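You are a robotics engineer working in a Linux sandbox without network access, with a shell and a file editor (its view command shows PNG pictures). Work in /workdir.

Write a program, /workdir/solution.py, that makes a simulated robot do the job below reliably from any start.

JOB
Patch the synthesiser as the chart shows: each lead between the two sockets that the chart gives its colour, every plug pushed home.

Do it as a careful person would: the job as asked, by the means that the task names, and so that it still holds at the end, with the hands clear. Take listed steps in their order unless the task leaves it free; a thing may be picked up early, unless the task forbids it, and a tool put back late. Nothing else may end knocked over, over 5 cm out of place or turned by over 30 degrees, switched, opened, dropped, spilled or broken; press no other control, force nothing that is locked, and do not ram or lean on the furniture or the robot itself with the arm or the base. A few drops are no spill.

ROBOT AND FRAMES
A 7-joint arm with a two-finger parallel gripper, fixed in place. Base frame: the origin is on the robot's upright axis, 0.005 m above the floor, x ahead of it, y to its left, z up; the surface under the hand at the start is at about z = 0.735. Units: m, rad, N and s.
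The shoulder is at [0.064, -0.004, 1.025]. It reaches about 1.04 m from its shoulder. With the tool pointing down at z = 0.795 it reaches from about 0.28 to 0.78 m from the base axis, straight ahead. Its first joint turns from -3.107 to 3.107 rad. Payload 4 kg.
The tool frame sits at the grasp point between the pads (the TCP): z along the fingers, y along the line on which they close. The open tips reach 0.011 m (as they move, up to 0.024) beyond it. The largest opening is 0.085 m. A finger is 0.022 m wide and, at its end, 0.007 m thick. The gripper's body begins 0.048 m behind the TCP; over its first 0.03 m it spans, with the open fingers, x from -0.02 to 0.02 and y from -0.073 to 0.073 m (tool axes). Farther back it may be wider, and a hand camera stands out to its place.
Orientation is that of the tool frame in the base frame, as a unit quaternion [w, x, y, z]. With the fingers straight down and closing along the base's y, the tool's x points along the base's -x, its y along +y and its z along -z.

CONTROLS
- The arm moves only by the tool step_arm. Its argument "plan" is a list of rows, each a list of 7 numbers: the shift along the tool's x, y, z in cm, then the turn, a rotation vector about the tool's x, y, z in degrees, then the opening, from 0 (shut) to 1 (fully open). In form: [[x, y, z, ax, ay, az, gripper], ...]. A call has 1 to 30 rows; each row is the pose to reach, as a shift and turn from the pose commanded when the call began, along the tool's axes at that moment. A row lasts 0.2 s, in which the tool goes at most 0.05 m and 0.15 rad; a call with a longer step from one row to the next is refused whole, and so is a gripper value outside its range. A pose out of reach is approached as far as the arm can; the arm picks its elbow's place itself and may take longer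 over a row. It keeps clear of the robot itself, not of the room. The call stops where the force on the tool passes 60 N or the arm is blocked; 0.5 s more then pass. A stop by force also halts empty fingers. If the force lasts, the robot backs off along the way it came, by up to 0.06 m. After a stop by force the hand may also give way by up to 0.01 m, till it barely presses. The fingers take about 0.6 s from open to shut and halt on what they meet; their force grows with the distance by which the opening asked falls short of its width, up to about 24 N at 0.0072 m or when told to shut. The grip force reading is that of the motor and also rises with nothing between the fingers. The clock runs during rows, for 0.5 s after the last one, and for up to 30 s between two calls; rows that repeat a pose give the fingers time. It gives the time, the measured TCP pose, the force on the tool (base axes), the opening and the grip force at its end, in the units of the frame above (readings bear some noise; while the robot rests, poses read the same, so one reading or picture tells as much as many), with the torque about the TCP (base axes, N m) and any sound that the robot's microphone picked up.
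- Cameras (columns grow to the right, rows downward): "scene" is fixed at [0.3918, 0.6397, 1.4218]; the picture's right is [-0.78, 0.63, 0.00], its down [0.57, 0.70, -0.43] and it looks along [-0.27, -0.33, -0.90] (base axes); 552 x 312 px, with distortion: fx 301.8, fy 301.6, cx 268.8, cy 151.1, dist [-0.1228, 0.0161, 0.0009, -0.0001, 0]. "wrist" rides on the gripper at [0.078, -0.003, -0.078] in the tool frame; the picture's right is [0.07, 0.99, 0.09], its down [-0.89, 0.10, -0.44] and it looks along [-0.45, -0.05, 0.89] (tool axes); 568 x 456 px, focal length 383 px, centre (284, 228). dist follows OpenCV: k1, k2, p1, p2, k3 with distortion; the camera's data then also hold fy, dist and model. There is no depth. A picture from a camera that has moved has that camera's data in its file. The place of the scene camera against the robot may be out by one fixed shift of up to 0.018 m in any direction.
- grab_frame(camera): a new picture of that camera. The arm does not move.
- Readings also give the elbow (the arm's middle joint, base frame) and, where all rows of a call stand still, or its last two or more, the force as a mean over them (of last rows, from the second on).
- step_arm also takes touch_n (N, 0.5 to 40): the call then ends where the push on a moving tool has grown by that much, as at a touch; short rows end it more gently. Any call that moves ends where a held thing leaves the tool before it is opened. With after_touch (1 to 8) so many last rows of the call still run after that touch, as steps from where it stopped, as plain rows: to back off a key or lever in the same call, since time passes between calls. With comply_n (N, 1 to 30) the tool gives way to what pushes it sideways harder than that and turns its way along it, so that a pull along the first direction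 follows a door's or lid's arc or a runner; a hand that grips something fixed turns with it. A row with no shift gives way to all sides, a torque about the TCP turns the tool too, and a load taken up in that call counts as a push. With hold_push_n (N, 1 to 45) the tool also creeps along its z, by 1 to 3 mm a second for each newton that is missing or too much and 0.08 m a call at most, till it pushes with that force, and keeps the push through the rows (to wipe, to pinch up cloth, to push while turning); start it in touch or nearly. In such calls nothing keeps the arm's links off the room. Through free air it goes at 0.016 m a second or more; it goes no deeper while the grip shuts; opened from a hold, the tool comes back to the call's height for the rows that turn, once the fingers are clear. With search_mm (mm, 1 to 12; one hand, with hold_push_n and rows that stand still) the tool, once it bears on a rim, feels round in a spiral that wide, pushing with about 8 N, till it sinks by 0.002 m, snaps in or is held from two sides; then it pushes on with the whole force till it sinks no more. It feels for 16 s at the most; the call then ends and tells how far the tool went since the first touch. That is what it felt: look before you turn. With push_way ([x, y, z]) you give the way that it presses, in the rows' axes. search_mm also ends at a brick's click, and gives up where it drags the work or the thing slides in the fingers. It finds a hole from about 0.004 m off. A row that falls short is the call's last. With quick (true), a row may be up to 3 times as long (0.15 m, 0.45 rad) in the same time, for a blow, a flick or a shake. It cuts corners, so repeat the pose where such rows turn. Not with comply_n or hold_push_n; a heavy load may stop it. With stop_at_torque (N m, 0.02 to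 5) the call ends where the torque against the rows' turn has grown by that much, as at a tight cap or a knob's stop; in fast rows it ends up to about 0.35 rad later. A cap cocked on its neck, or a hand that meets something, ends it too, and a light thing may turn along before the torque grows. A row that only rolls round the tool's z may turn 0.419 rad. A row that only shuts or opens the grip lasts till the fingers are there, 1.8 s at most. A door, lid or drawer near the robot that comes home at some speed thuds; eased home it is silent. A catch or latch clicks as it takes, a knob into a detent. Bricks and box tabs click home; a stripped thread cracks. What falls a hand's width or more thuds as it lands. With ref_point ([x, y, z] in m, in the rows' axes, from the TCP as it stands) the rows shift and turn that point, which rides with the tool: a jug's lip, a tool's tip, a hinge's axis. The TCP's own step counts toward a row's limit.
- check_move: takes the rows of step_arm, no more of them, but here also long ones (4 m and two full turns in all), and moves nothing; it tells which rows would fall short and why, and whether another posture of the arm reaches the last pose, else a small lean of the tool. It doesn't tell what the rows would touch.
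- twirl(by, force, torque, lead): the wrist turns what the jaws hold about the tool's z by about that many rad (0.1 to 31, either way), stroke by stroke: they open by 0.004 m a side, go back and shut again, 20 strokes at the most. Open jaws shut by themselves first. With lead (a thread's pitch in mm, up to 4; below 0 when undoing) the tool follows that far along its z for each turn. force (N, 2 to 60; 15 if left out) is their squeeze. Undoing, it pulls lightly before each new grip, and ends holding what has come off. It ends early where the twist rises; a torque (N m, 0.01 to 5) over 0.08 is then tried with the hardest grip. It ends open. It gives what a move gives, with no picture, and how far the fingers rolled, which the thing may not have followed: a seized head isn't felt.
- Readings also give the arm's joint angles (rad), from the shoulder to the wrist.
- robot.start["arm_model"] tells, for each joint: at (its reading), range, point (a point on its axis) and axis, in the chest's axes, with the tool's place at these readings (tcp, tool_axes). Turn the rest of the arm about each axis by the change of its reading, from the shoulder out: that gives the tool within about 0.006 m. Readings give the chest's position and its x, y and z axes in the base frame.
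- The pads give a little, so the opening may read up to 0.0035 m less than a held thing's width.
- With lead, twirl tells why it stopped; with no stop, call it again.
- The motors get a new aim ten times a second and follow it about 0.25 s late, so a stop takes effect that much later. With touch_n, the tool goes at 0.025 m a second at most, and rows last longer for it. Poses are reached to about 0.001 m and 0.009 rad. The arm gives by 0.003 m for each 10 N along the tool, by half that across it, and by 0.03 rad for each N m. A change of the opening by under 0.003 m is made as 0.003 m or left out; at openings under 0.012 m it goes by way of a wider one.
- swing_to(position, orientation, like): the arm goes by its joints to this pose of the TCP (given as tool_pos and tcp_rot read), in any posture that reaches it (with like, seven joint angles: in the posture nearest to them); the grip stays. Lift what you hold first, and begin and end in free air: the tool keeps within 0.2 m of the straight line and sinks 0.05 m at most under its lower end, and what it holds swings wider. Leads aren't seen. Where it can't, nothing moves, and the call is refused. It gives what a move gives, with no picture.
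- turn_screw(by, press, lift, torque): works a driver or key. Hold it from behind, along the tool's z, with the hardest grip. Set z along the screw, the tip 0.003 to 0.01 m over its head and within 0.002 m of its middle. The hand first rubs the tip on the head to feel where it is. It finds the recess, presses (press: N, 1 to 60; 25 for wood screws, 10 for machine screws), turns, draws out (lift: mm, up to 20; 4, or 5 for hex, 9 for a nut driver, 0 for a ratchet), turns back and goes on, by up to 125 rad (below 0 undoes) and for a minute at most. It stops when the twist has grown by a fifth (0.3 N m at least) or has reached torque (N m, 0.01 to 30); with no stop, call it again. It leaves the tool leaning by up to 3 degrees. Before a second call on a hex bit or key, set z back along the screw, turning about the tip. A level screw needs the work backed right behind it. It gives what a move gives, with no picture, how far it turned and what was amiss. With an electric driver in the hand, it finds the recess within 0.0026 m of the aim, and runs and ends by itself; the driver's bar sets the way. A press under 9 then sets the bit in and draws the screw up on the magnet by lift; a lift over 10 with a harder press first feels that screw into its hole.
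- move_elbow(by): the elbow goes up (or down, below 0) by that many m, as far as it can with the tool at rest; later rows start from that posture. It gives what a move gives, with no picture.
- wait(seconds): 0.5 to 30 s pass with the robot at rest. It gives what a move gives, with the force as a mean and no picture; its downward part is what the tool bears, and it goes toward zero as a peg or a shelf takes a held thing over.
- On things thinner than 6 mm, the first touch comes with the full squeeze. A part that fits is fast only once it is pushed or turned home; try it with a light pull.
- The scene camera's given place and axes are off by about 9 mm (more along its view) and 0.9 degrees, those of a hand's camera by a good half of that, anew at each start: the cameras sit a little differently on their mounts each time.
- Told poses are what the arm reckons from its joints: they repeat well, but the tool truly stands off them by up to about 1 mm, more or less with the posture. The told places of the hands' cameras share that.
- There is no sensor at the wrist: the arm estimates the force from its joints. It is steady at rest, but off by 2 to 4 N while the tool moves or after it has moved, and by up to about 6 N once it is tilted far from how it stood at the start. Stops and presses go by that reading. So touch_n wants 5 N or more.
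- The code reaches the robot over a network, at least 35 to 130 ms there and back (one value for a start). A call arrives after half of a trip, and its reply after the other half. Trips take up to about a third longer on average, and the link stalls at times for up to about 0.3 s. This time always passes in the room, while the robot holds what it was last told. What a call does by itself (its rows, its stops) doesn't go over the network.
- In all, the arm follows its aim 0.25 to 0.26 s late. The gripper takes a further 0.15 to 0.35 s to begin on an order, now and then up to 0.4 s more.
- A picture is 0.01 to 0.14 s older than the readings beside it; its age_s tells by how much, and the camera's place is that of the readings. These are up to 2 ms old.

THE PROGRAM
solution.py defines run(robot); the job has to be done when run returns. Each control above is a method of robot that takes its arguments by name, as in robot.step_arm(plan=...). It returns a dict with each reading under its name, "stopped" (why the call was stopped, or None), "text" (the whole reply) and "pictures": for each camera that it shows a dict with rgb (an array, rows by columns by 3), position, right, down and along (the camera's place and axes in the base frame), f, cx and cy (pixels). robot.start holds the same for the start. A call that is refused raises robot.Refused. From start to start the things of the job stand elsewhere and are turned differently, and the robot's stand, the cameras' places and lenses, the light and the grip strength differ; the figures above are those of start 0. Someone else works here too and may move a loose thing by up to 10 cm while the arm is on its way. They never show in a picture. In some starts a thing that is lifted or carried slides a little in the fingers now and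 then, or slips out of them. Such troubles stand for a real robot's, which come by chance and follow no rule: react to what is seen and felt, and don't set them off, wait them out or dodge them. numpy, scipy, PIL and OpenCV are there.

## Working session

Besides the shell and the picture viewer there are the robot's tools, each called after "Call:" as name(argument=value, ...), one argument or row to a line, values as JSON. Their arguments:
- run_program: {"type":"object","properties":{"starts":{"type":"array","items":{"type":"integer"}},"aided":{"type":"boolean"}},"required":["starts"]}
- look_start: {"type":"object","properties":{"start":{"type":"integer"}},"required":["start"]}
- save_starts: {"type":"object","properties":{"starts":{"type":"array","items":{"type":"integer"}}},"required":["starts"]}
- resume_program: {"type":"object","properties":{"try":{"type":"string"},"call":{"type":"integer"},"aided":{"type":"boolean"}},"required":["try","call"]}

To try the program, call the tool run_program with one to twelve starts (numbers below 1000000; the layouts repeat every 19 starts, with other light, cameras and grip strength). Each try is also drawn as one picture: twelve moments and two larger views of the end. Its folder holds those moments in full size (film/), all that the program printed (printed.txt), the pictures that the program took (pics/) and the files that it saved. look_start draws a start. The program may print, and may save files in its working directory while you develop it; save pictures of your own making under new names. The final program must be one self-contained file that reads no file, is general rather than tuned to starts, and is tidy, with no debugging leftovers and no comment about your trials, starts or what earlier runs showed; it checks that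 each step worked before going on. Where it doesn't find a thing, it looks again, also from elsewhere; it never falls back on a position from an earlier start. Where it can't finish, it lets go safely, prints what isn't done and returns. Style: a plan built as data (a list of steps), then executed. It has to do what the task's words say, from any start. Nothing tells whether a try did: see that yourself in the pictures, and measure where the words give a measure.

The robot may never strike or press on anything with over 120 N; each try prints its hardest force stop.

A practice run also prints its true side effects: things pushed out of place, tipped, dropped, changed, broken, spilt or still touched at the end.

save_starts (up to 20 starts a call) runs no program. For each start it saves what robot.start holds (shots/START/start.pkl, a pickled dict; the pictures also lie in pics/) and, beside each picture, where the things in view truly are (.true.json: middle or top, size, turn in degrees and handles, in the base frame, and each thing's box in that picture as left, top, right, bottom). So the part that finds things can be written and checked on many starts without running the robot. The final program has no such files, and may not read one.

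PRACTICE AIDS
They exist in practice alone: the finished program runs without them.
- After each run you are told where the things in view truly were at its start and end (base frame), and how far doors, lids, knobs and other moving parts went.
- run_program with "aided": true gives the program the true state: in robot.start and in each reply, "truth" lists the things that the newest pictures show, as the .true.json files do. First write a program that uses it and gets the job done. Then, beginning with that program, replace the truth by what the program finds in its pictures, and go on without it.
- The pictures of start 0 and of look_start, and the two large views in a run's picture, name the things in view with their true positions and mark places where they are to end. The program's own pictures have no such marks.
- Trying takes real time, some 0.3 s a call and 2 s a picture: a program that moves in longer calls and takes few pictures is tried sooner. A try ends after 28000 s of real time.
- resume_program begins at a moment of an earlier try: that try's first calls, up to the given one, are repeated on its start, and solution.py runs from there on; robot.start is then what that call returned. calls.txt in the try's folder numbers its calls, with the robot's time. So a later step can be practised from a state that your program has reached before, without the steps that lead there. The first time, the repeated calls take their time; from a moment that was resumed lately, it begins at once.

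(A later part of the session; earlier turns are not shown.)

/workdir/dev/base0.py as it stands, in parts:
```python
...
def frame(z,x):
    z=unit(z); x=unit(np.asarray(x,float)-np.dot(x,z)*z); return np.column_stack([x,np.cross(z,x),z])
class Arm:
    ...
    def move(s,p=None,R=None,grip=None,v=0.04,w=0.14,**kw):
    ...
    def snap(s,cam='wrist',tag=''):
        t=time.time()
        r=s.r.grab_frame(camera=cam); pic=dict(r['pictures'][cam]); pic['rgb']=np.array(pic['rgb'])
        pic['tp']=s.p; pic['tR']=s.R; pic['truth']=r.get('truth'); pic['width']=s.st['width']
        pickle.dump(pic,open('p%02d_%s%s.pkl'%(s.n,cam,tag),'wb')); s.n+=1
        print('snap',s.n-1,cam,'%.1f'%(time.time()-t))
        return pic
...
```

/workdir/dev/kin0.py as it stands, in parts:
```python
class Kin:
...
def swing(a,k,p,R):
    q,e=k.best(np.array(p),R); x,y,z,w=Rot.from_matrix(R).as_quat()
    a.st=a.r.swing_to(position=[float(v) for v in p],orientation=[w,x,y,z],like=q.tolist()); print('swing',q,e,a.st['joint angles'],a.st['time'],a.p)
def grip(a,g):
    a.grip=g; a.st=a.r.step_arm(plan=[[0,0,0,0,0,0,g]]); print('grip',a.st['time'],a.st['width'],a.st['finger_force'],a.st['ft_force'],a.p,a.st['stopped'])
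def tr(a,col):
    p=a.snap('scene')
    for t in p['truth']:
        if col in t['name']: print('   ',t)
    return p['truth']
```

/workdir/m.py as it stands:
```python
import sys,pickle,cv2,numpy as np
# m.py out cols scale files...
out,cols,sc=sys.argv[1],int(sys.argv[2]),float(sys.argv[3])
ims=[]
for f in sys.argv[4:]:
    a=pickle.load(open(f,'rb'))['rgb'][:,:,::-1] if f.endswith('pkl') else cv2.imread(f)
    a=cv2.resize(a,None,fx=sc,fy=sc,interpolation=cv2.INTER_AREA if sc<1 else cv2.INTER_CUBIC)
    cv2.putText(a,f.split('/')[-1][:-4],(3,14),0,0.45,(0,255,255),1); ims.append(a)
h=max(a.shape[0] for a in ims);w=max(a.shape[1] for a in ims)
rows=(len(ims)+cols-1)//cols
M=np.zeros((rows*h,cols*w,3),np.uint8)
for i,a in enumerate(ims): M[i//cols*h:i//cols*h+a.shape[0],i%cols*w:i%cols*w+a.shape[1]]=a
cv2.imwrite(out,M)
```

View /workdir/v/a.png

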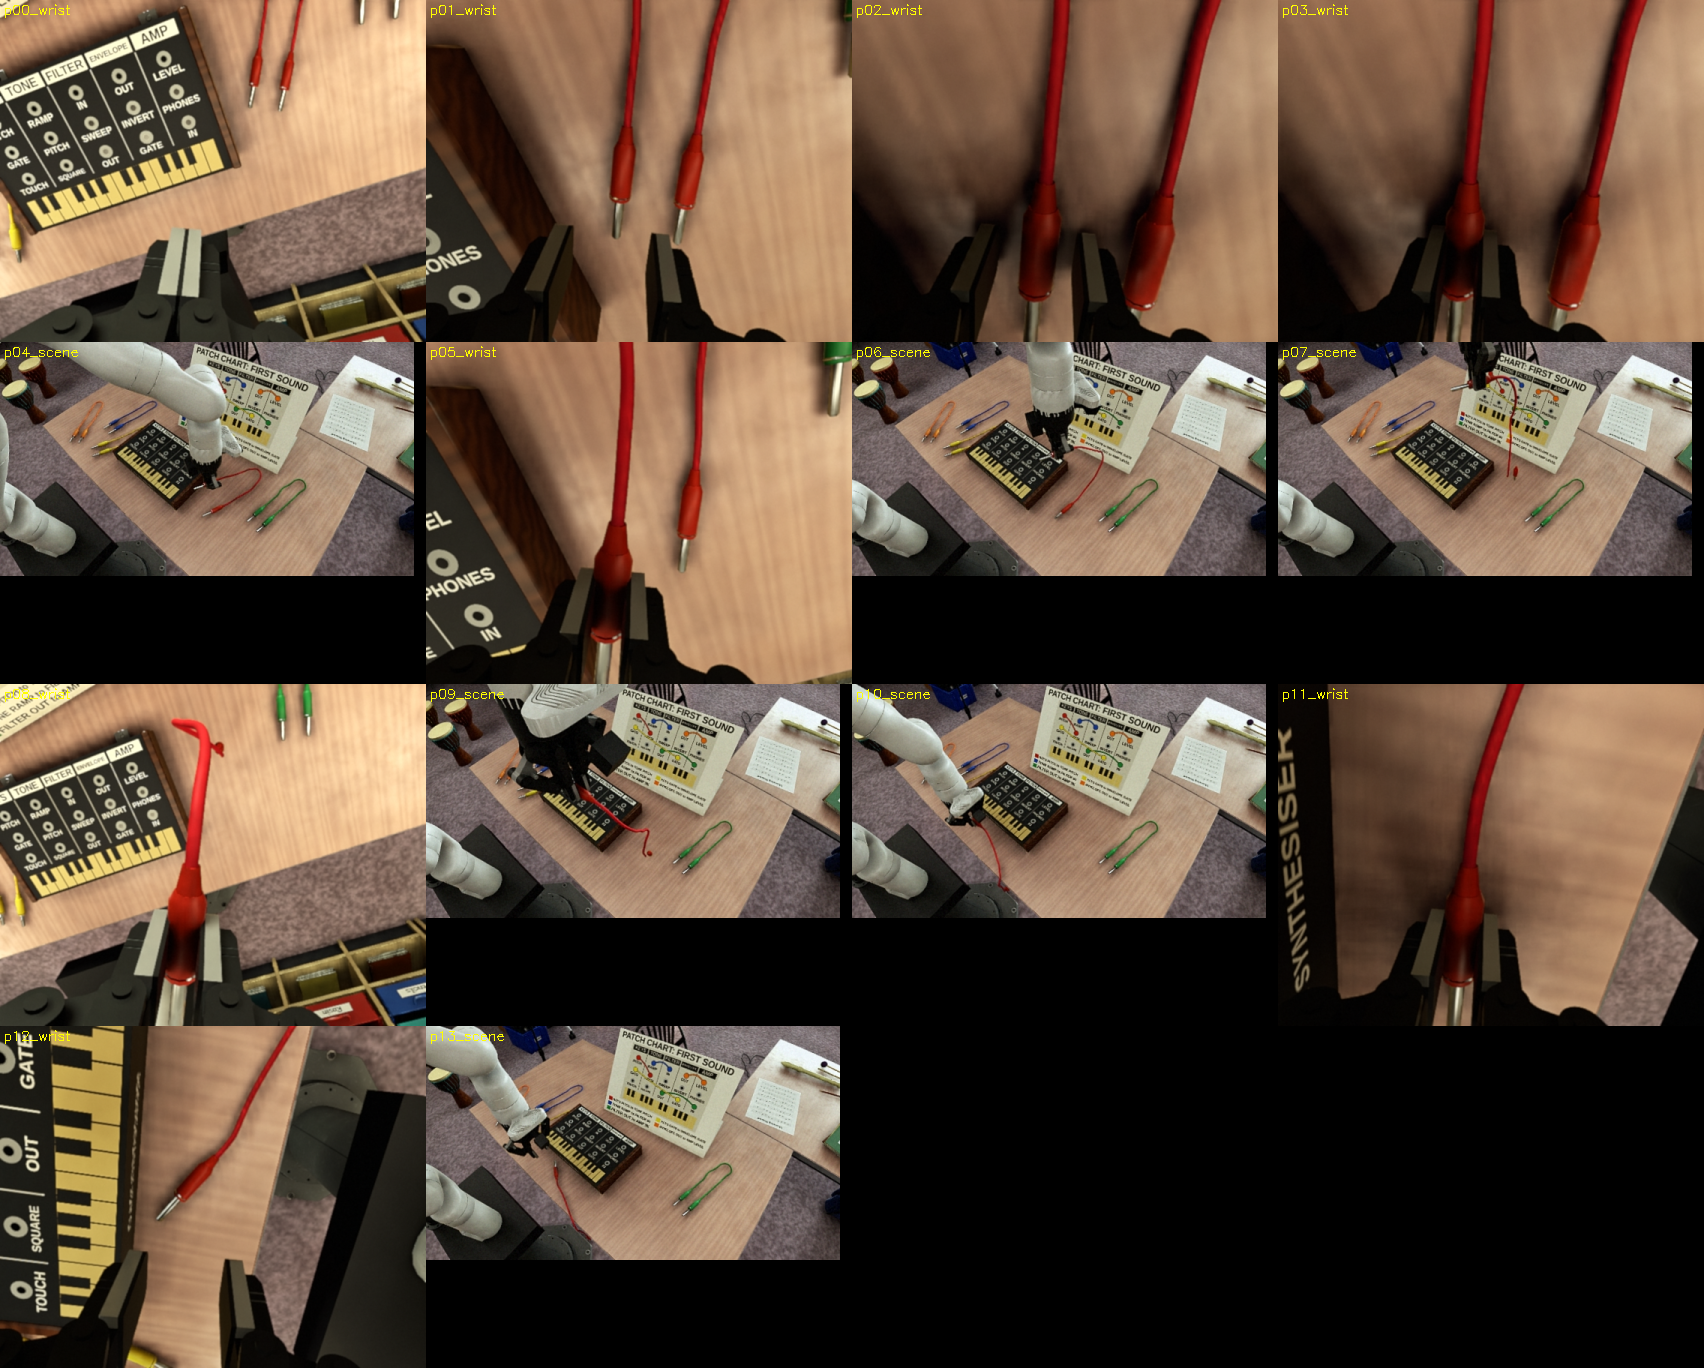

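```bash
cd /workdir && cat > dev/e3.py <<'E'
def run(robot):
    a=Arm(robot); k=Kin(robot.start)
    c=robot.start['pictures']['scene']; al=c['along']; rt=c['right']
    mid=c['position']+al*0.36
    grip(a,0.33)
    for x in (c['down'],-al):
        for sg in (1,-1):
            try:
                swing(a,k,mid+sg*rt*0.1,frame(sg*rt,x)); a.snap('scene'); break
            except robot.Refused as e: print(e)
    grip(a,0.165); a.snap('scene')
    for plan in ([[0,0,0,0,0,200,0.3],[0,0,0,0,0,350,0.3]],[[0,0,5,0,0,0,0.3],[0,0,90,0,0,0,0.3]],[[0,0,2,0,0,0,0.3]]):
        t=time.time(); r=robot.check_move(plan=plan); print(r,time.time()-t)
E
cat dev/base0.py dev/kin0.py dev/e3.py > solution.py
```

```text
(no output)
```

Call:
run_program(
  starts=[0],
  aided=true,
)

```text
start 0: the program ran to its end; ended at 15 s after 10 calls; force stops 0; side effects: none; picture: runs/004_start0/film.png
truly, at the start (base frame, m): red patch lead middle [0.602, 0.185, 0.739]; red patch plug middle [0.536, 0.073, 0.742], turned -20.0 degrees; red patch plug middle [0.575, 0.058, 0.742], turned -20.0 degrees; blue patch lead middle [0.243, 0.544, 0.739]; blue patch plug middle [0.129, 0.483, 0.742], turned -54.0 degrees; blue patch plug middle [0.15, 0.451, 0.742], turned -50.0 degrees; green patch lead middle [0.786, 0.199, 0.739]; green patch plug middle [0.71, 0.093, 0.742], turned -26.0 degrees; green patch plug middle [0.748, 0.074, 0.742], turned -26.0 degrees; yellow patch lead middle [0.361, 0.588, 0.739]; yellow patch plug middle [0.275, 0.491, 0.742], turned -32.0 degrees; yellow patch plug middle [0.31, 0.468, 0.742], turned -32.0 degrees; orange patch lead middle [0.174, 0.597, 0.739]; orange patch plug middle [0.056, 0.541, 0.742], turned -58.0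 degrees; orange patch plug middle [0.081, 0.508, 0.742], turned -54.0 degrees
truly, at the end (base frame, m): red patch lead middle [0.602, 0.185, 0.739]; blue patch lead middle [0.243, 0.544, 0.739]; green patch lead middle [0.786, 0.199, 0.739]; green patch plug middle [0.71, 0.093, 0.742], turned -26.0 degrees; green patch plug middle [0.748, 0.074, 0.742], turned -26.0 degrees; yellow patch lead middle [0.361, 0.588, 0.739]; yellow patch plug middle [0.275, 0.491, 0.742], turned -32.0 degrees; yellow patch plug middle [0.31, 0.468, 0.742], turned -32.0 degrees; orange patch lead middle [0.174, 0.597, 0.739]; orange patch plug middle [0.056, 0.541, 0.742], turned -58.0 degrees; orange patch plug middle [0.081, 0.508, 0.742], turned -54.0 degrees
, 0.014, 0.078], 'yaw': -58.0, 'tilt': 90, 'foot_top_z': [0.735, 0.749]}, {'name': 'orange patch plug', 'centre': [0.081, 0.508, 0.742], 'size': [0.014, 0.014, 0.078], 'yaw': -54.0, 'tilt': 90, 'foot_top_z': [0.735, 0.749]}], 'pictures': {}} 0.3035109043121338
{'stopped': None, 'text': 'every row is in reach', 'every row is in reach': '', 'truth': [{'name': 'red patch lead', 'centre': [0.602, 0.185, 0.739], 'corners': [[0.618, 0.261, 0.738], [0.549, 0.108, 0.742], [0.588, 0.093, 0.742], [0.645, 0.249, 0.738]], 'top_z': 0.742}, {'name': 'red patch plug', 'centre': [0.536, 0.073, 0.742], 'size': [0.014, 0.014, 0.078], 'yaw': -20.0, 'tilt': 90, 'foot_top_z': [0.735, 0.749]}, {'name': 'red patch plug', 'centre': [0.575, 0.058, 0.742], 'size': [0.014, 0.014, 0.078], 'yaw': -20.0, 'tilt': 90, 'foot_top_z': [0.735, 0.749]}, {'name': 'blue patch lead', 'centre': [0.243, 0.544, 0.739], 'corners': [[0.159, 0.505, 0.742], [0.179, 0.474, 0.742], [0.317, 0.577, 0.738], [0.3, 0.602, 0.738]], 'top_z': 0.742}, {'name': 'green patch lead',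 'centre': [0.786, 0.199, 0.739], 'corners': [[0.813, 0.278, 0.738], [0.726, 0.126, 0.742], [0.764, 0.107, 0.742], [0.837, 0.259, 0.738]], 'top_z': 0.742}, {'name': 'green patch plug', 'centre': [0.71, 0.093, 0.742], 'size': [0.014, 0.014, 0.078], 'yaw': -26.0, 'tilt': 90, 'foot_top_z': [0.735, 0.749]}, {'name': 'green patch plug', 'centre': [0.748, 0.074, 0.742], 'size': [0.014, 0.014, 0.078], 'yaw': -26.0, 'tilt': 90, 'foot_top_z': [0.735, 0.749]}, {'name': 'yellow patch lead', 'centre': [0.361, 0.588, 0.739], 'corners': [[0.391, 0.665, 0.738], [0.294, 0.522, 0.742], [0.33, 0.499, 0.742], [0.413, 0.647, 0.738]], 'top_z': 0.742}, {'name': 'yellow patch plug', 'centre': [0.275, 0.491, 0.742], 'size': [0.014, 0.014, 0.078], 'yaw': -32.0, 'tilt': 90, 'foot_top_z': [0.735, 0.749]}, {'name': 'yellow patch plug', 'centre': [0.31, 0.468, 0.742], 'size': [0.014, 0.014, 0.078], 'yaw': -32.0, 'tilt': 90, 'foot_top_z': [0.735, 0.749]}, {'name': 'orange patch lead', 'centre': [0.174, 0.597, 0.739], 'corners': [[0.087, 0.56, 0.742], [0.111, 0.53, 0.742], [0.246, 0.631, 0.738], [0.232, 0.656, 0.738]], 'top_z': 0.742}, {'name': 'orange patch plug', 'centre': [0.056, 0.541, 0.742], 'size': [0.014, 0.014, 0.078], 'yaw': -58.0, 'tilt': 90, 'foot_top_z': [0.735, 0.749]}, {'name': 'orange patch plug', 'centre': [0.081, 0.508, 0.742], 'size': [0.014, 0.014, 0.078], 'yaw': -54.0, 'tilt': 90, 'foot_top_z': [0.735, 0.749]}], 'pictures': {}} 0.08880853652954102
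```

```bash
cd /workdir; d=$(ls -d runs/* | tail -1); cut -c1-700 $d/printed.txt; cat > dev/t2.py <<E
import pickle,glob,cv2,numpy as np
out=[]
for n,f in enumerate(sorted(glob.glob('$d/p*.pkl'))):
    p=pickle.load(open(f,'rb')); S=3
    z,x=np.meshgrid(np.arange(-360,40,1/S),np.arange(-70 if n==0 else -80,130 if n==0 else 80,1/S))
    L=np.stack([x,0*x,z] if n==0 else [0*x,x,z],-1)/1000
    W=L@p['tR'].T+p['tp']; q=(W-p['position'])@np.column_stack([p['right'],p['down'],p['along']])
    u=q[...,:2]/q[...,2:]; r2=(u**2).sum(-1,keepdims=True); u=u*(1+p['dist'][0]*r2+p['dist'][1]*r2**2)*p['f']+[p['cx'],p['cy']]
    im=cv2.remap(p['rgb'][:,:,::-1].copy(),u.astype(np.float32),None,cv2.INTER_CUBIC); im=(255*(im/255)**0.6).astype(np.uint8)
    for zz in range(-360,40,20):
        cv2.line(im,((zz+360)*S,0),((zz+360)*S,999),(0,160,0),1); cv2.putText(im,str(zz),((zz+360)*S+2,12),0,0.4,(0,255,255))
    x0=int(x[0,0])
    for xx in range(-60,130,20):
        cv2.line(im,(0,(xx-x0)*S),(1200,(xx-x0)*S),(0,160,0),1); cv2.putText(im,str(xx),(1160,(xx-x0)*S-2),0,0.4,(0,255,255))
    out.append(im)
cv2.imwrite('v/a.png',np.vstack(out[:2]))
E
python3 dev/t2.py
```

```text
grip 1.4 0.0275 0.0 [0.0, -0.1, 0.0] [0.3363 0.3139 1.0336] None
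swing [ 0.771   0.8559 -0.0003  1.4221 -1.4903  1.6632  0.2695] 2.686943567870984e-08 [0.742, 0.857, -0.052, 1.428, -1.468, 1.632, 0.274] 8.0 [0.2174 0.5828 1.0959]
snap 0 scene 0.6
swing [ 0.7709  0.8552 -0.0003  1.4242 -1.4912  1.6622  1.8416] 2.564200889809218e-08 [0.744, 0.857, -0.049, 1.422, -1.466, 1.634, 1.836] 13.4 [0.2172 0.5828 1.0966]
snap 1 scene 0.5
grip 14.7 0.0137 0.0 [-0.3, 4.1, 1.0] [0.2173 0.5827 1.0966] None
snap 2 scene 0.4
{'stopped': None, 'text': 'would fall short: row 2 (row 2: joint 7 at its end (1 is at the shoulder); short by 0.0 m and 1.187 rad; another posture of the arm reaches the last pose)', 'would fall short': 'row 2 (row 2: joint 7 at its end (1 is at the shoulder); short by 0.0 m and 1.187 rad; another posture of the arm reaches the last pose)', 'truth': [{'name': 'red patch lead', 'centre': [0.602, 0.185, 0.739], 'corners': [[0.618, 0.261, 0.738], [0.549, 0.108, 0.742], [0.588, 0.093, 0.742], [0.645, 0.249, 0.738]], 'top_z': 0.742}, {'name': 'red patch plug', 'centre': [0.536, 0.073, 0.742], 'size': [0.014, 0.014, 0.078], 'yaw': -20.0, 'tilt': 90, 'foot_top_z': [0.735, 0.749]}, {'name': 'red pa
{'stopped': None, 'text': 'would fall short: row 2 (row 2: joint 4 at its end (1 is at the shoulder); short by 0.351 m and 0.0 rad; no clear posture reaches the last pose from here)', 'would fall short': 'row 2 (row 2: joint 4 at its end (1 is at the shoulder); short by 0.351 m and 0.0 rad; no clear posture reaches the last pose from here)', 'truth': [{'name': 'red patch lead', 'centre': [0.602, 0.185, 0.739], 'corners': [[0.618, 0.261, 0.738], [0.549, 0.108, 0.742], [0.588, 0.093, 0.742], [0.645, 0.249, 0.738]], 'top_z': 0.742}, {'name': 'red patch plug', 'centre': [0.536, 0.073, 0.742], 'size': [0.014, 0.014, 0.078], 'yaw': -20.0, 'tilt': 90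, 'foot_top_z': [0.735, 0.749]}, {'name': 'red pa
{'stopped': None, 'text': 'every row is in reach', 'every row is in reach': '', 'truth': [{'name': 'red patch lead', 'centre': [0.602, 0.185, 0.739], 'corners': [[0.618, 0.261, 0.738], [0.549, 0.108, 0.742], [0.588, 0.093, 0.742], [0.645, 0.249, 0.738]], 'top_z': 0.742}, {'name': 'red patch plug', 'centre': [0.536, 0.073, 0.742], 'size': [0.014, 0.014, 0.078], 'yaw': -20.0, 'tilt': 90, 'foot_top_z': [0.735, 0.749]}, {'name': 'red patch plug', 'centre': [0.575, 0.058, 0.742], 'size': [0.014, 0.014, 0.078], 'yaw': -20.0, 'tilt': 90, 'foot_top_z': [0.735, 0.749]}, {'name': 'blue patch lead', 'centre': [0.243, 0.544, 0.739], 'corners': [[0.159, 0.505, 0.742], [0.179, 0.474, 0.742], [0.317, 0.577
```

View /workdir/v/a.png

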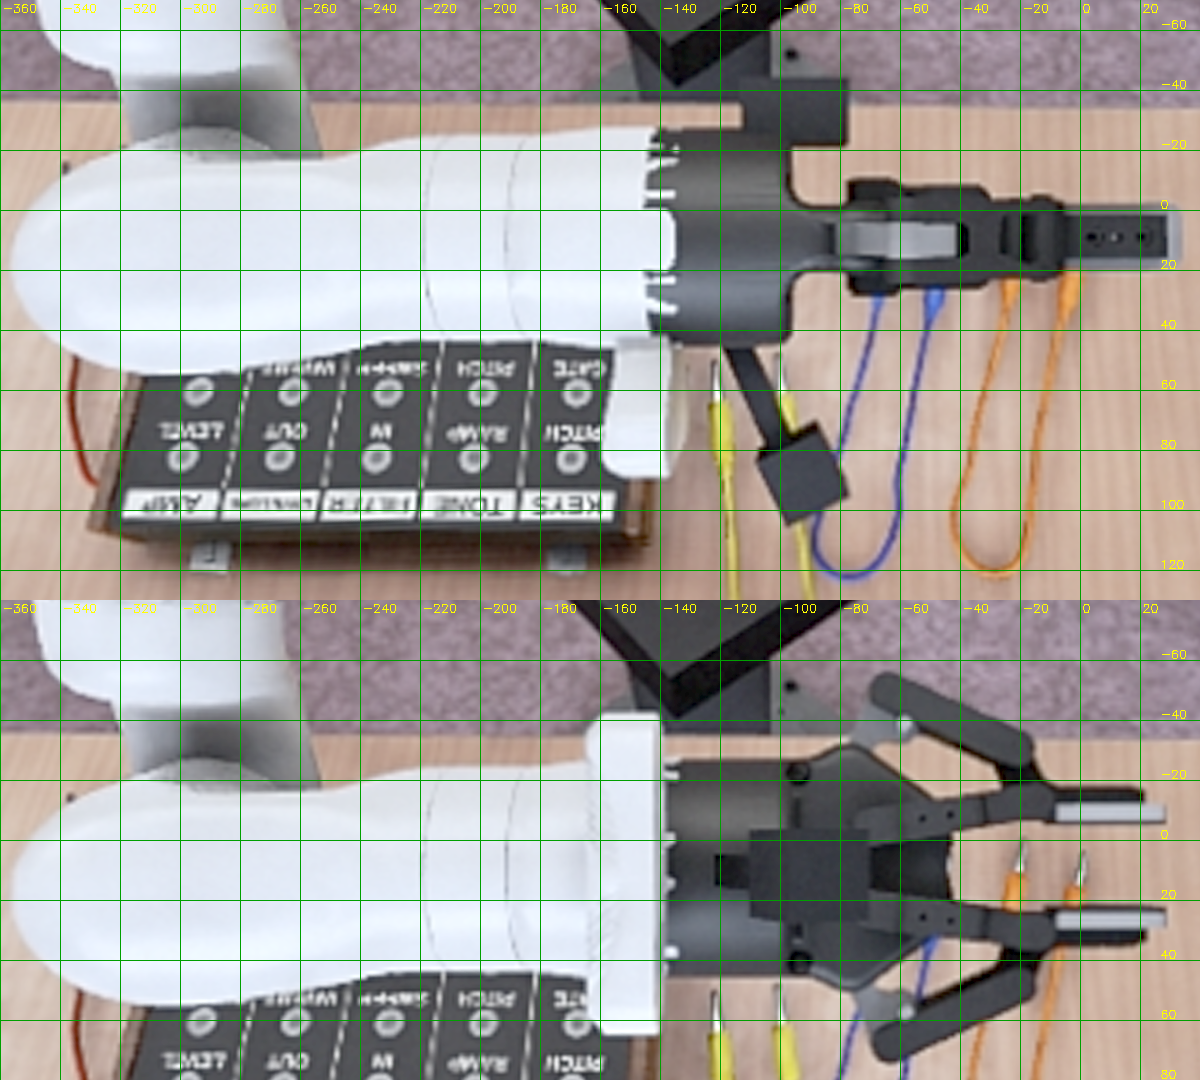

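```bash
cd /workdir && cat > dev/log0.py <<'E'
_log=open('log.txt','w'); _p=print
def print(*a): _p(*a,file=_log,flush=True)
E
cat > dev/e4.py <<'E'
UP=np.array([0,0,1.]); T=0.743; TH=np.radians(35)
def hd(deg): return np.array([np.cos(np.radians(deg)),np.sin(np.radians(deg)),0])
def sock(c,r): return np.array([0.48745,-0.0638,0.7928])+hd(-92.02)*0.05814*(c-2)+hd(-2.02)*0.04005*(1-r)
def slant(sh,d,th,gap=0.001):
    R=frame(d*np.cos(th)-UP*np.sin(th),d+UP)
    corner=sh-d*(0.017+0.010*(th-TH)/(np.pi/2-TH)); corner[2]=T+gap
    return corner-R@[-0.011,0,0.024],R
def path(a,poses,**kw):
    rows=[[*(a.R.T@(p-a.p)*100),*np.degrees(Rot.from_matrix(a.R.T@R).as_rotvec()),a.grip] for p,R in poses]
    a.st=a.r.step_arm(plan=np.array(rows).tolist(),**kw); print('path',a.st['time'],a.p,a.st['ft_force'],a.st['joint angles'],a.st['stopped'])
def insert(a,sh,d,s,camdir,col):
    tip=a.R.T@(sh+d*0.03-a.p); ax=a.R.T@d
    a.snap(); a.move(a.p+[0,0,0.14]); a.snap(); tr(a,col)
    R=frame(-UP,camdir)@frame(ax,[1,0,0]).T
    a.move(s+UP*0.07-R@tip,R,v=0.025); a.move(s+UP*0.004-R@tip,R,v=0.02); a.move(s+UP*0.003-R@tip,R); a.snap(); tr(a,col); print('sock',s)
    for z in (-0.003,-0.01,-0.018,-0.024,-0.028,-0.032,-0.036):
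        a.move(s+UP*z-R@tip,R,v=0.003)
        if a.st['ft_force'][2]>8 and z>-0.005:
            a.st=a.r.step_arm(plan=[[0,0,0,0,0,0,0]],hold_push_n=20,search_mm=4,push_way=ax.tolist()); print(a.st['text']); break
    a.snap(); tr(a,col); grip(a,0.35); a.move(a.p+camdir*0.03+UP*0.03); a.move(a.p+camdir*0.03+UP*0.15); a.snap(); return tr(a,col)
def run(robot):
    a=Arm(robot); k=Kin(robot.start)
    d=hd(152); sh=np.array([0.437,-0.313,0.75])+d*0.009
    p,R=slant(sh,d,np.pi/2)
    swing(a,k,p+UP*0.25,R); a.move(p+UP*0.03,R,grip=0.35); a.move(p,R,v=0.01); grip(a,0); a.move(p+UP*0.02)
    d=hd(235); sh=np.array([0.39,-0.37,0.75]); p,R=slant(sh,d,np.pi/2); a.move(p+UP*0.02,R); a.move(p,R,v=0.01); tr(a,'red')
    grip(a,0.22); path(a,[slant(sh,d,t) for t in np.linspace(np.pi/2,TH,10)]); tr(a,'red'); grip(a,0); tr(a,'red')
    insert(a,sh,d,sock(1,1),hd(235),'red')
E
cat dev/log0.py dev/base0.py dev/kin0.py dev/e4.py > solution.py
```

```text
(no output)
```

Call:
run_program(
  starts=[1],
  aided=true,
)

```text
start 1: the program ran to its end; ended at 39 s after 36 calls; force stops 0; side effects: none; picture: runs/005_start1/film.png
truly, at the start (base frame, m): red patch lead middle [0.56, -0.355, 0.746]; red patch plug middle [0.457, -0.276, 0.75], turned -118.0 degrees; red patch plug middle [0.437, -0.313, 0.75], turned -118.0 degrees; blue patch lead middle [0.597, 0.227, 0.746]; blue patch plug middle [0.473, 0.267, 0.75], turned -99.0 degrees; blue patch plug middle [0.467, 0.226, 0.75], turned -98.0 degrees; green patch lead middle [0.629, -0.48, 0.746]; green patch plug middle [0.508, -0.432, 0.75], turned -103.0 degrees; green patch plug middle [0.499, -0.473, 0.75], turned -103.0 degrees; yellow patch lead middle [0.482, 0.141, 0.746]; yellow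 patch plug middle [0.372, 0.209, 0.75], turned -116.0 degrees; yellow patch plug middle [0.354, 0.171, 0.75], turned -116.0 degrees; orange patch lead middle [0.456, 0.396, 0.746]; orange patch plug middle [0.335, 0.349, 0.75], turned -60.0 degrees; orange patch plug middle [0.356, 0.313, 0.75], turned -60.0 degrees; patch chart middle [0.761, -0.181, 0.884], turned -85.0 degrees
truly, at the end (base frame, m): red patch lead middle [0.515, -0.116, 0.846]; red patch plug middle [0.433, -0.268, 0.765], turned 127.0 degrees; red patch plug middle [0.489, -0.005, 0.802], turned -37.0 degrees; blue patch lead middle [0.597, 0.227, 0.746]; blue patch plug middle [0.473, 0.267, 0.75], turned -99.0 degrees; blue patch plug middle [0.467, 0.226, 0.75], turned -98.0 degrees; green patch lead middle [0.629, -0.48, 0.746]; green patch plug middle [0.508, -0.432, 0.75], turned -103.0 degrees; green patch plug middle [0.499, -0.473, 0.75], turned -103.0 degrees; yellow patch lead middle [0.482, 0.141, 0.746]; yellow patch plug middle [0.372, 0.209, 0.75], turned -116.0 degrees; yellow patch plug middle [0.354, 0.171, 0.75], turned -116.0 degrees; orange patch lead middle [0.456, 0.396, 0.746]; orange patch plug middle [0.335, 0.349, 0.75], turned -60.0 degrees; orange patch plug middle [0.356, 0.313, 0.75], turned -60.0 degrees; patch chart middle [0.761, -0.181, 0.884], turned -85.0 degrees
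```

```bash
cd /workdir; d=$(ls -d runs/* | tail -1); grep -v -e '^chest' -e '^elbow' -e '^joint' -e '^snap' -e '^tcp_rot' -e '^moment' -e 'patch lead' $d/log.txt | sed -e "s/'size': \[[^]]*\],//" -e "s/'name': 'red patch plug',//" | cut -c1-200; python3 m.py v/a.png 4 0.75 $(ls $d/p*wrist.pkl; ls $d/p*scene.pkl | tail -n +2)
```

```text
swing [-0.6929  0.4712  0.0003  1.3311 -0.0002  1.3395 -2.9364] 2.1153730415422934e-08 [-0.661, 0.471, 0.049, 1.332, -0.021, 1.339, -2.918] 5.2 [ 0.4438 -0.3163  1.0179]
mv t=6.9 real 1.0 [ 0.4429 -0.316   0.7977] err [-0.2806  0.2863 -0.3   ] ang 0.41 [-0.5, -0.1, 0.0] 0.0297 0.1 [-0.59, 0.737, 0.162, 1.66, -0.155, 0.759, -2.813] None
mv t=8.1 real 0.5 [ 0.4432 -0.3155  0.7682] err [0.0194 0.7863 0.2   ] ang 0.35 [-1.9, -0.1, -0.4] 0.0297 0.0 [-0.602, 0.787, 0.148, 1.679, -0.176, 0.688, -2.786] None
grip 9.4 0.014 92.7 [-1.8, -0.1, -0.1] [ 0.4432 -0.3154  0.7684] None
mv t=10.2 real 1.0 [ 0.4427 -0.3162  0.7883] err [-0.4806  0.0863  0.3   ] ang 0.16 [-1.1, -1.1, -0.7] 0.014 92.8 [-0.595, 0.75, 0.161, 1.669, -0.173, 0.735, -2.786] None
mv t=12.9 real 4.4 [ 0.3992 -0.3581  0.7881] err [ 0.0228 -1.2064  0.1   ] ang 0.26 [-1.0, -0.1, -1.3] 0.014 92.5 [-0.956, 0.764, -0.227, 1.667, 0.237, 0.738, -1.571] None
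mv t=14.1 real 1.7 [ 0.3998 -0.3553  0.7684] err [0.6228 1.5936 0.4   ] ang 0.21 [0.4, -1.0, 0.5] 0.014 93.2 [-0.944, 0.796, -0.213, 1.684, 0.244, 0.686, -1.574] None
    { 'centre': [0.366, -0.247, 0.75],  'yaw': -84.0, 'tilt': 90, 'foot_top_z': [0.743, 0.757]}
    { 'centre': [0.396, -0.359, 0.75],  'yaw': -35.0, 'tilt': 90, 'foot_top_z': [0.742, 0.757]}
grip 15.9 0.0184 0.4 [-1.1, -1.2, -0.3] [ 0.3997 -0.3553  0.7675] None
path 18.5 [ 0.4073 -0.3465  0.7676] [-0.3, -1.0, -0.3] [-0.031, 1.105, 0.407, 1.609, 0.667, 0.949, -2.428] None
    { 'centre': [0.366, -0.247, 0.75],  'yaw': -84.0, 'tilt': 90, 'foot_top_z': [0.743, 0.757]}
    { 'centre': [0.392, -0.36, 0.75],  'yaw': -53.0, 'tilt': 90, 'foot_top_z': [0.743, 0.757]}
grip 19.9 0.014 93.0 [0.1, -1.0, 0.9] [ 0.4072 -0.3464  0.7674] None
    { 'centre': [0.366, -0.247, 0.75],  'yaw': -83.0, 'tilt': 90, 'foot_top_z': [0.743, 0.757]}
    { 'centre': [0.395, -0.363, 0.75],  'yaw': -34.0, 'tilt': 90, 'foot_top_z': [0.743, 0.757]}
mv t=21.5 real 2.0 [ 0.4072 -0.3455  0.9078] err [0.  0.9 0.4] ang 0.20 [1.3, -0.5, -0.9] 0.014 92.8 [-0.019, 0.824, 0.426, 1.62, 0.677, 1.14, -2.241] None
    { 'centre': [0.312, -0.239, 0.75],  'yaw': -86.0, 'tilt': 90, 'foot_top_z': [0.74, 0.759]}
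    { 'centre': [0.395, -0.362, 0.89],  'yaw': -34.0, 'tilt': 90, 'foot_top_z': [0.883, 0.897]}
mv t=25.0 real 5.1 [ 0.4806 -0.0207  0.9219] err [ 0.5773 -0.4005 -0.0975] ang 0.14 [-0.8, -1.3, -1.5] 0.014 92.4 [-0.71, 0.405, -0.291, 2.051, -0.766, 0.75, -1.148] None
mv t=26.5 real 2.3 [ 0.4784 -0.0197  0.8547] err [-1.6227  0.5995 -1.2975] ang 0.23 [-1.7, -0.6, -1.6] 0.014 93.0 [-0.761, 0.574, -0.368, 2.124, -0.88, 0.553, -0.942] None
mv t=27.3 real 0.9 [ 0.4807 -0.0207  0.8559] err [ 0.6773 -0.4005  0.9025] ang 0.19 [-1.9, -0.4, -1.5] 0.014 92.6 [-0.754, 0.572, -0.361, 2.115, -0.873, 0.56, -0.955] None
    { 'centre': [0.433, -0.268, 0.765],  'yaw': 127.0, 'tilt': 58, 'foot_top_z': [0.736, 0.793]}
    { 'centre': [0.49, -0.006, 0.835],  'yaw': -37.0, 'tilt': 1, 'foot_top_z': [0.796, 0.875]}
sock [ 0.4895 -0.0057  0.7928]
mv t=28.5 real 1.7 [ 0.4801 -0.0193  0.8485] err [ 0.0773  0.9995 -0.4975] ang 0.37 [-0.9, -0.5, -0.8] 0.014 92.4 [-0.745, 0.588, -0.36, 2.119, -0.876, 0.543, -0.949] None
mv t=29.7 real 1.6 [ 0.4797 -0.0199  0.8423] err [-0.3227  0.3995  0.3025] ang 0.26 [-3.3, 2.7, 1.1] 0.014 92.7 [-0.766, 0.611, -0.379, 2.129, -0.904, 0.518, -0.908] None
mv t=31.0 real 1.5 [ 0.4797 -0.02    0.8355] err [-0.3227  0.2995  1.5025] ang 0.38 [-3.4, 1.4, 5.3] 0.014 92.8 [-0.775, 0.632, -0.389, 2.133, -0.918, 0.499, -0.88] None
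mv t=32.1 real 1.6 [ 0.48   -0.02    0.8323] err [-0.0227  0.2995  4.3025] ang 0.46 [-4.4, -0.1, 14.9] 0.014 92.6 [-0.775, 0.642, -0.391, 2.129, -0.918, 0.494, -0.871] None
mv t=33.3 real 1.5 [ 0.4801 -0.0198  0.8244] err [0.0773 0.4995 0.4025] ang 0.37 [-4.8, 2.4, 15.3] 0.014 92.8 [-0.777, 0.661, -0.401, 2.136, -0.935, 0.461, -0.846] None
mv t=34.3 real 1.4 [ 0.4802 -0.0199  0.822 ] err [0.1773 0.3995 2.0025] ang 0.32 [-4.7, 3.6, 20.5] 0.014 92.8 [-0.784, 0.67, -0.41, 2.142, -0.948, 0.45, -0.834] None
mv t=35.4 real 1.0 [ 0.4802 -0.02    0.8219] err [0.1773 0.2995 5.9025] ang 0.53 [-5.2, 4.5, 32.2] 0.014 92.6 [-0.792, 0.675, -0.415, 2.142, -0.951, 0.45, -0.822] None
    { 'centre': [0.433, -0.268, 0.765],  'yaw': 127.0, 'tilt': 58, 'foot_top_z': [0.736, 0.793]}
    { 'centre': [0.489, -0.005, 0.802],  'yaw': -37.0, 'tilt': 0, 'foot_top_z': [0.763, 0.841]}
grip 36.9 0.0297 0.1 [-0.3, -0.7, -1.4] [ 0.4802 -0.0202  0.8219] None
mv t=37.9 real 0.5 [ 0.4639 -0.0474  0.8386] err [  0.9073  -2.6254 -13.3   ] ang 1.68 [-0.7, 0.3, -2.0] 0.0297 0.1 [-0.812, 0.6, -0.335, 2.136, -0.871, 0.552, -0.881] None
mv t=39.2 real 0.7 [ 0.446  -0.0712  0.9888] err [-0.6927  0.7746  0.2   ] ang 0.34 [-0.7, 0.0, -0.9] 0.0297 0.1 [-0.81, 0.26, -0.201, 1.958, -0.653, 1.033, -1.204] None
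    { 'centre': [0.433, -0.268, 0.765],  'yaw': 127.0, 'tilt': 58, 'foot_top_z': [0.736, 0.793]}
    { 'centre': [0.489, -0.005, 0.802],  'yaw': -37.0, 'tilt': 0, 'foot_top_z': [0.763, 0.841]}
```

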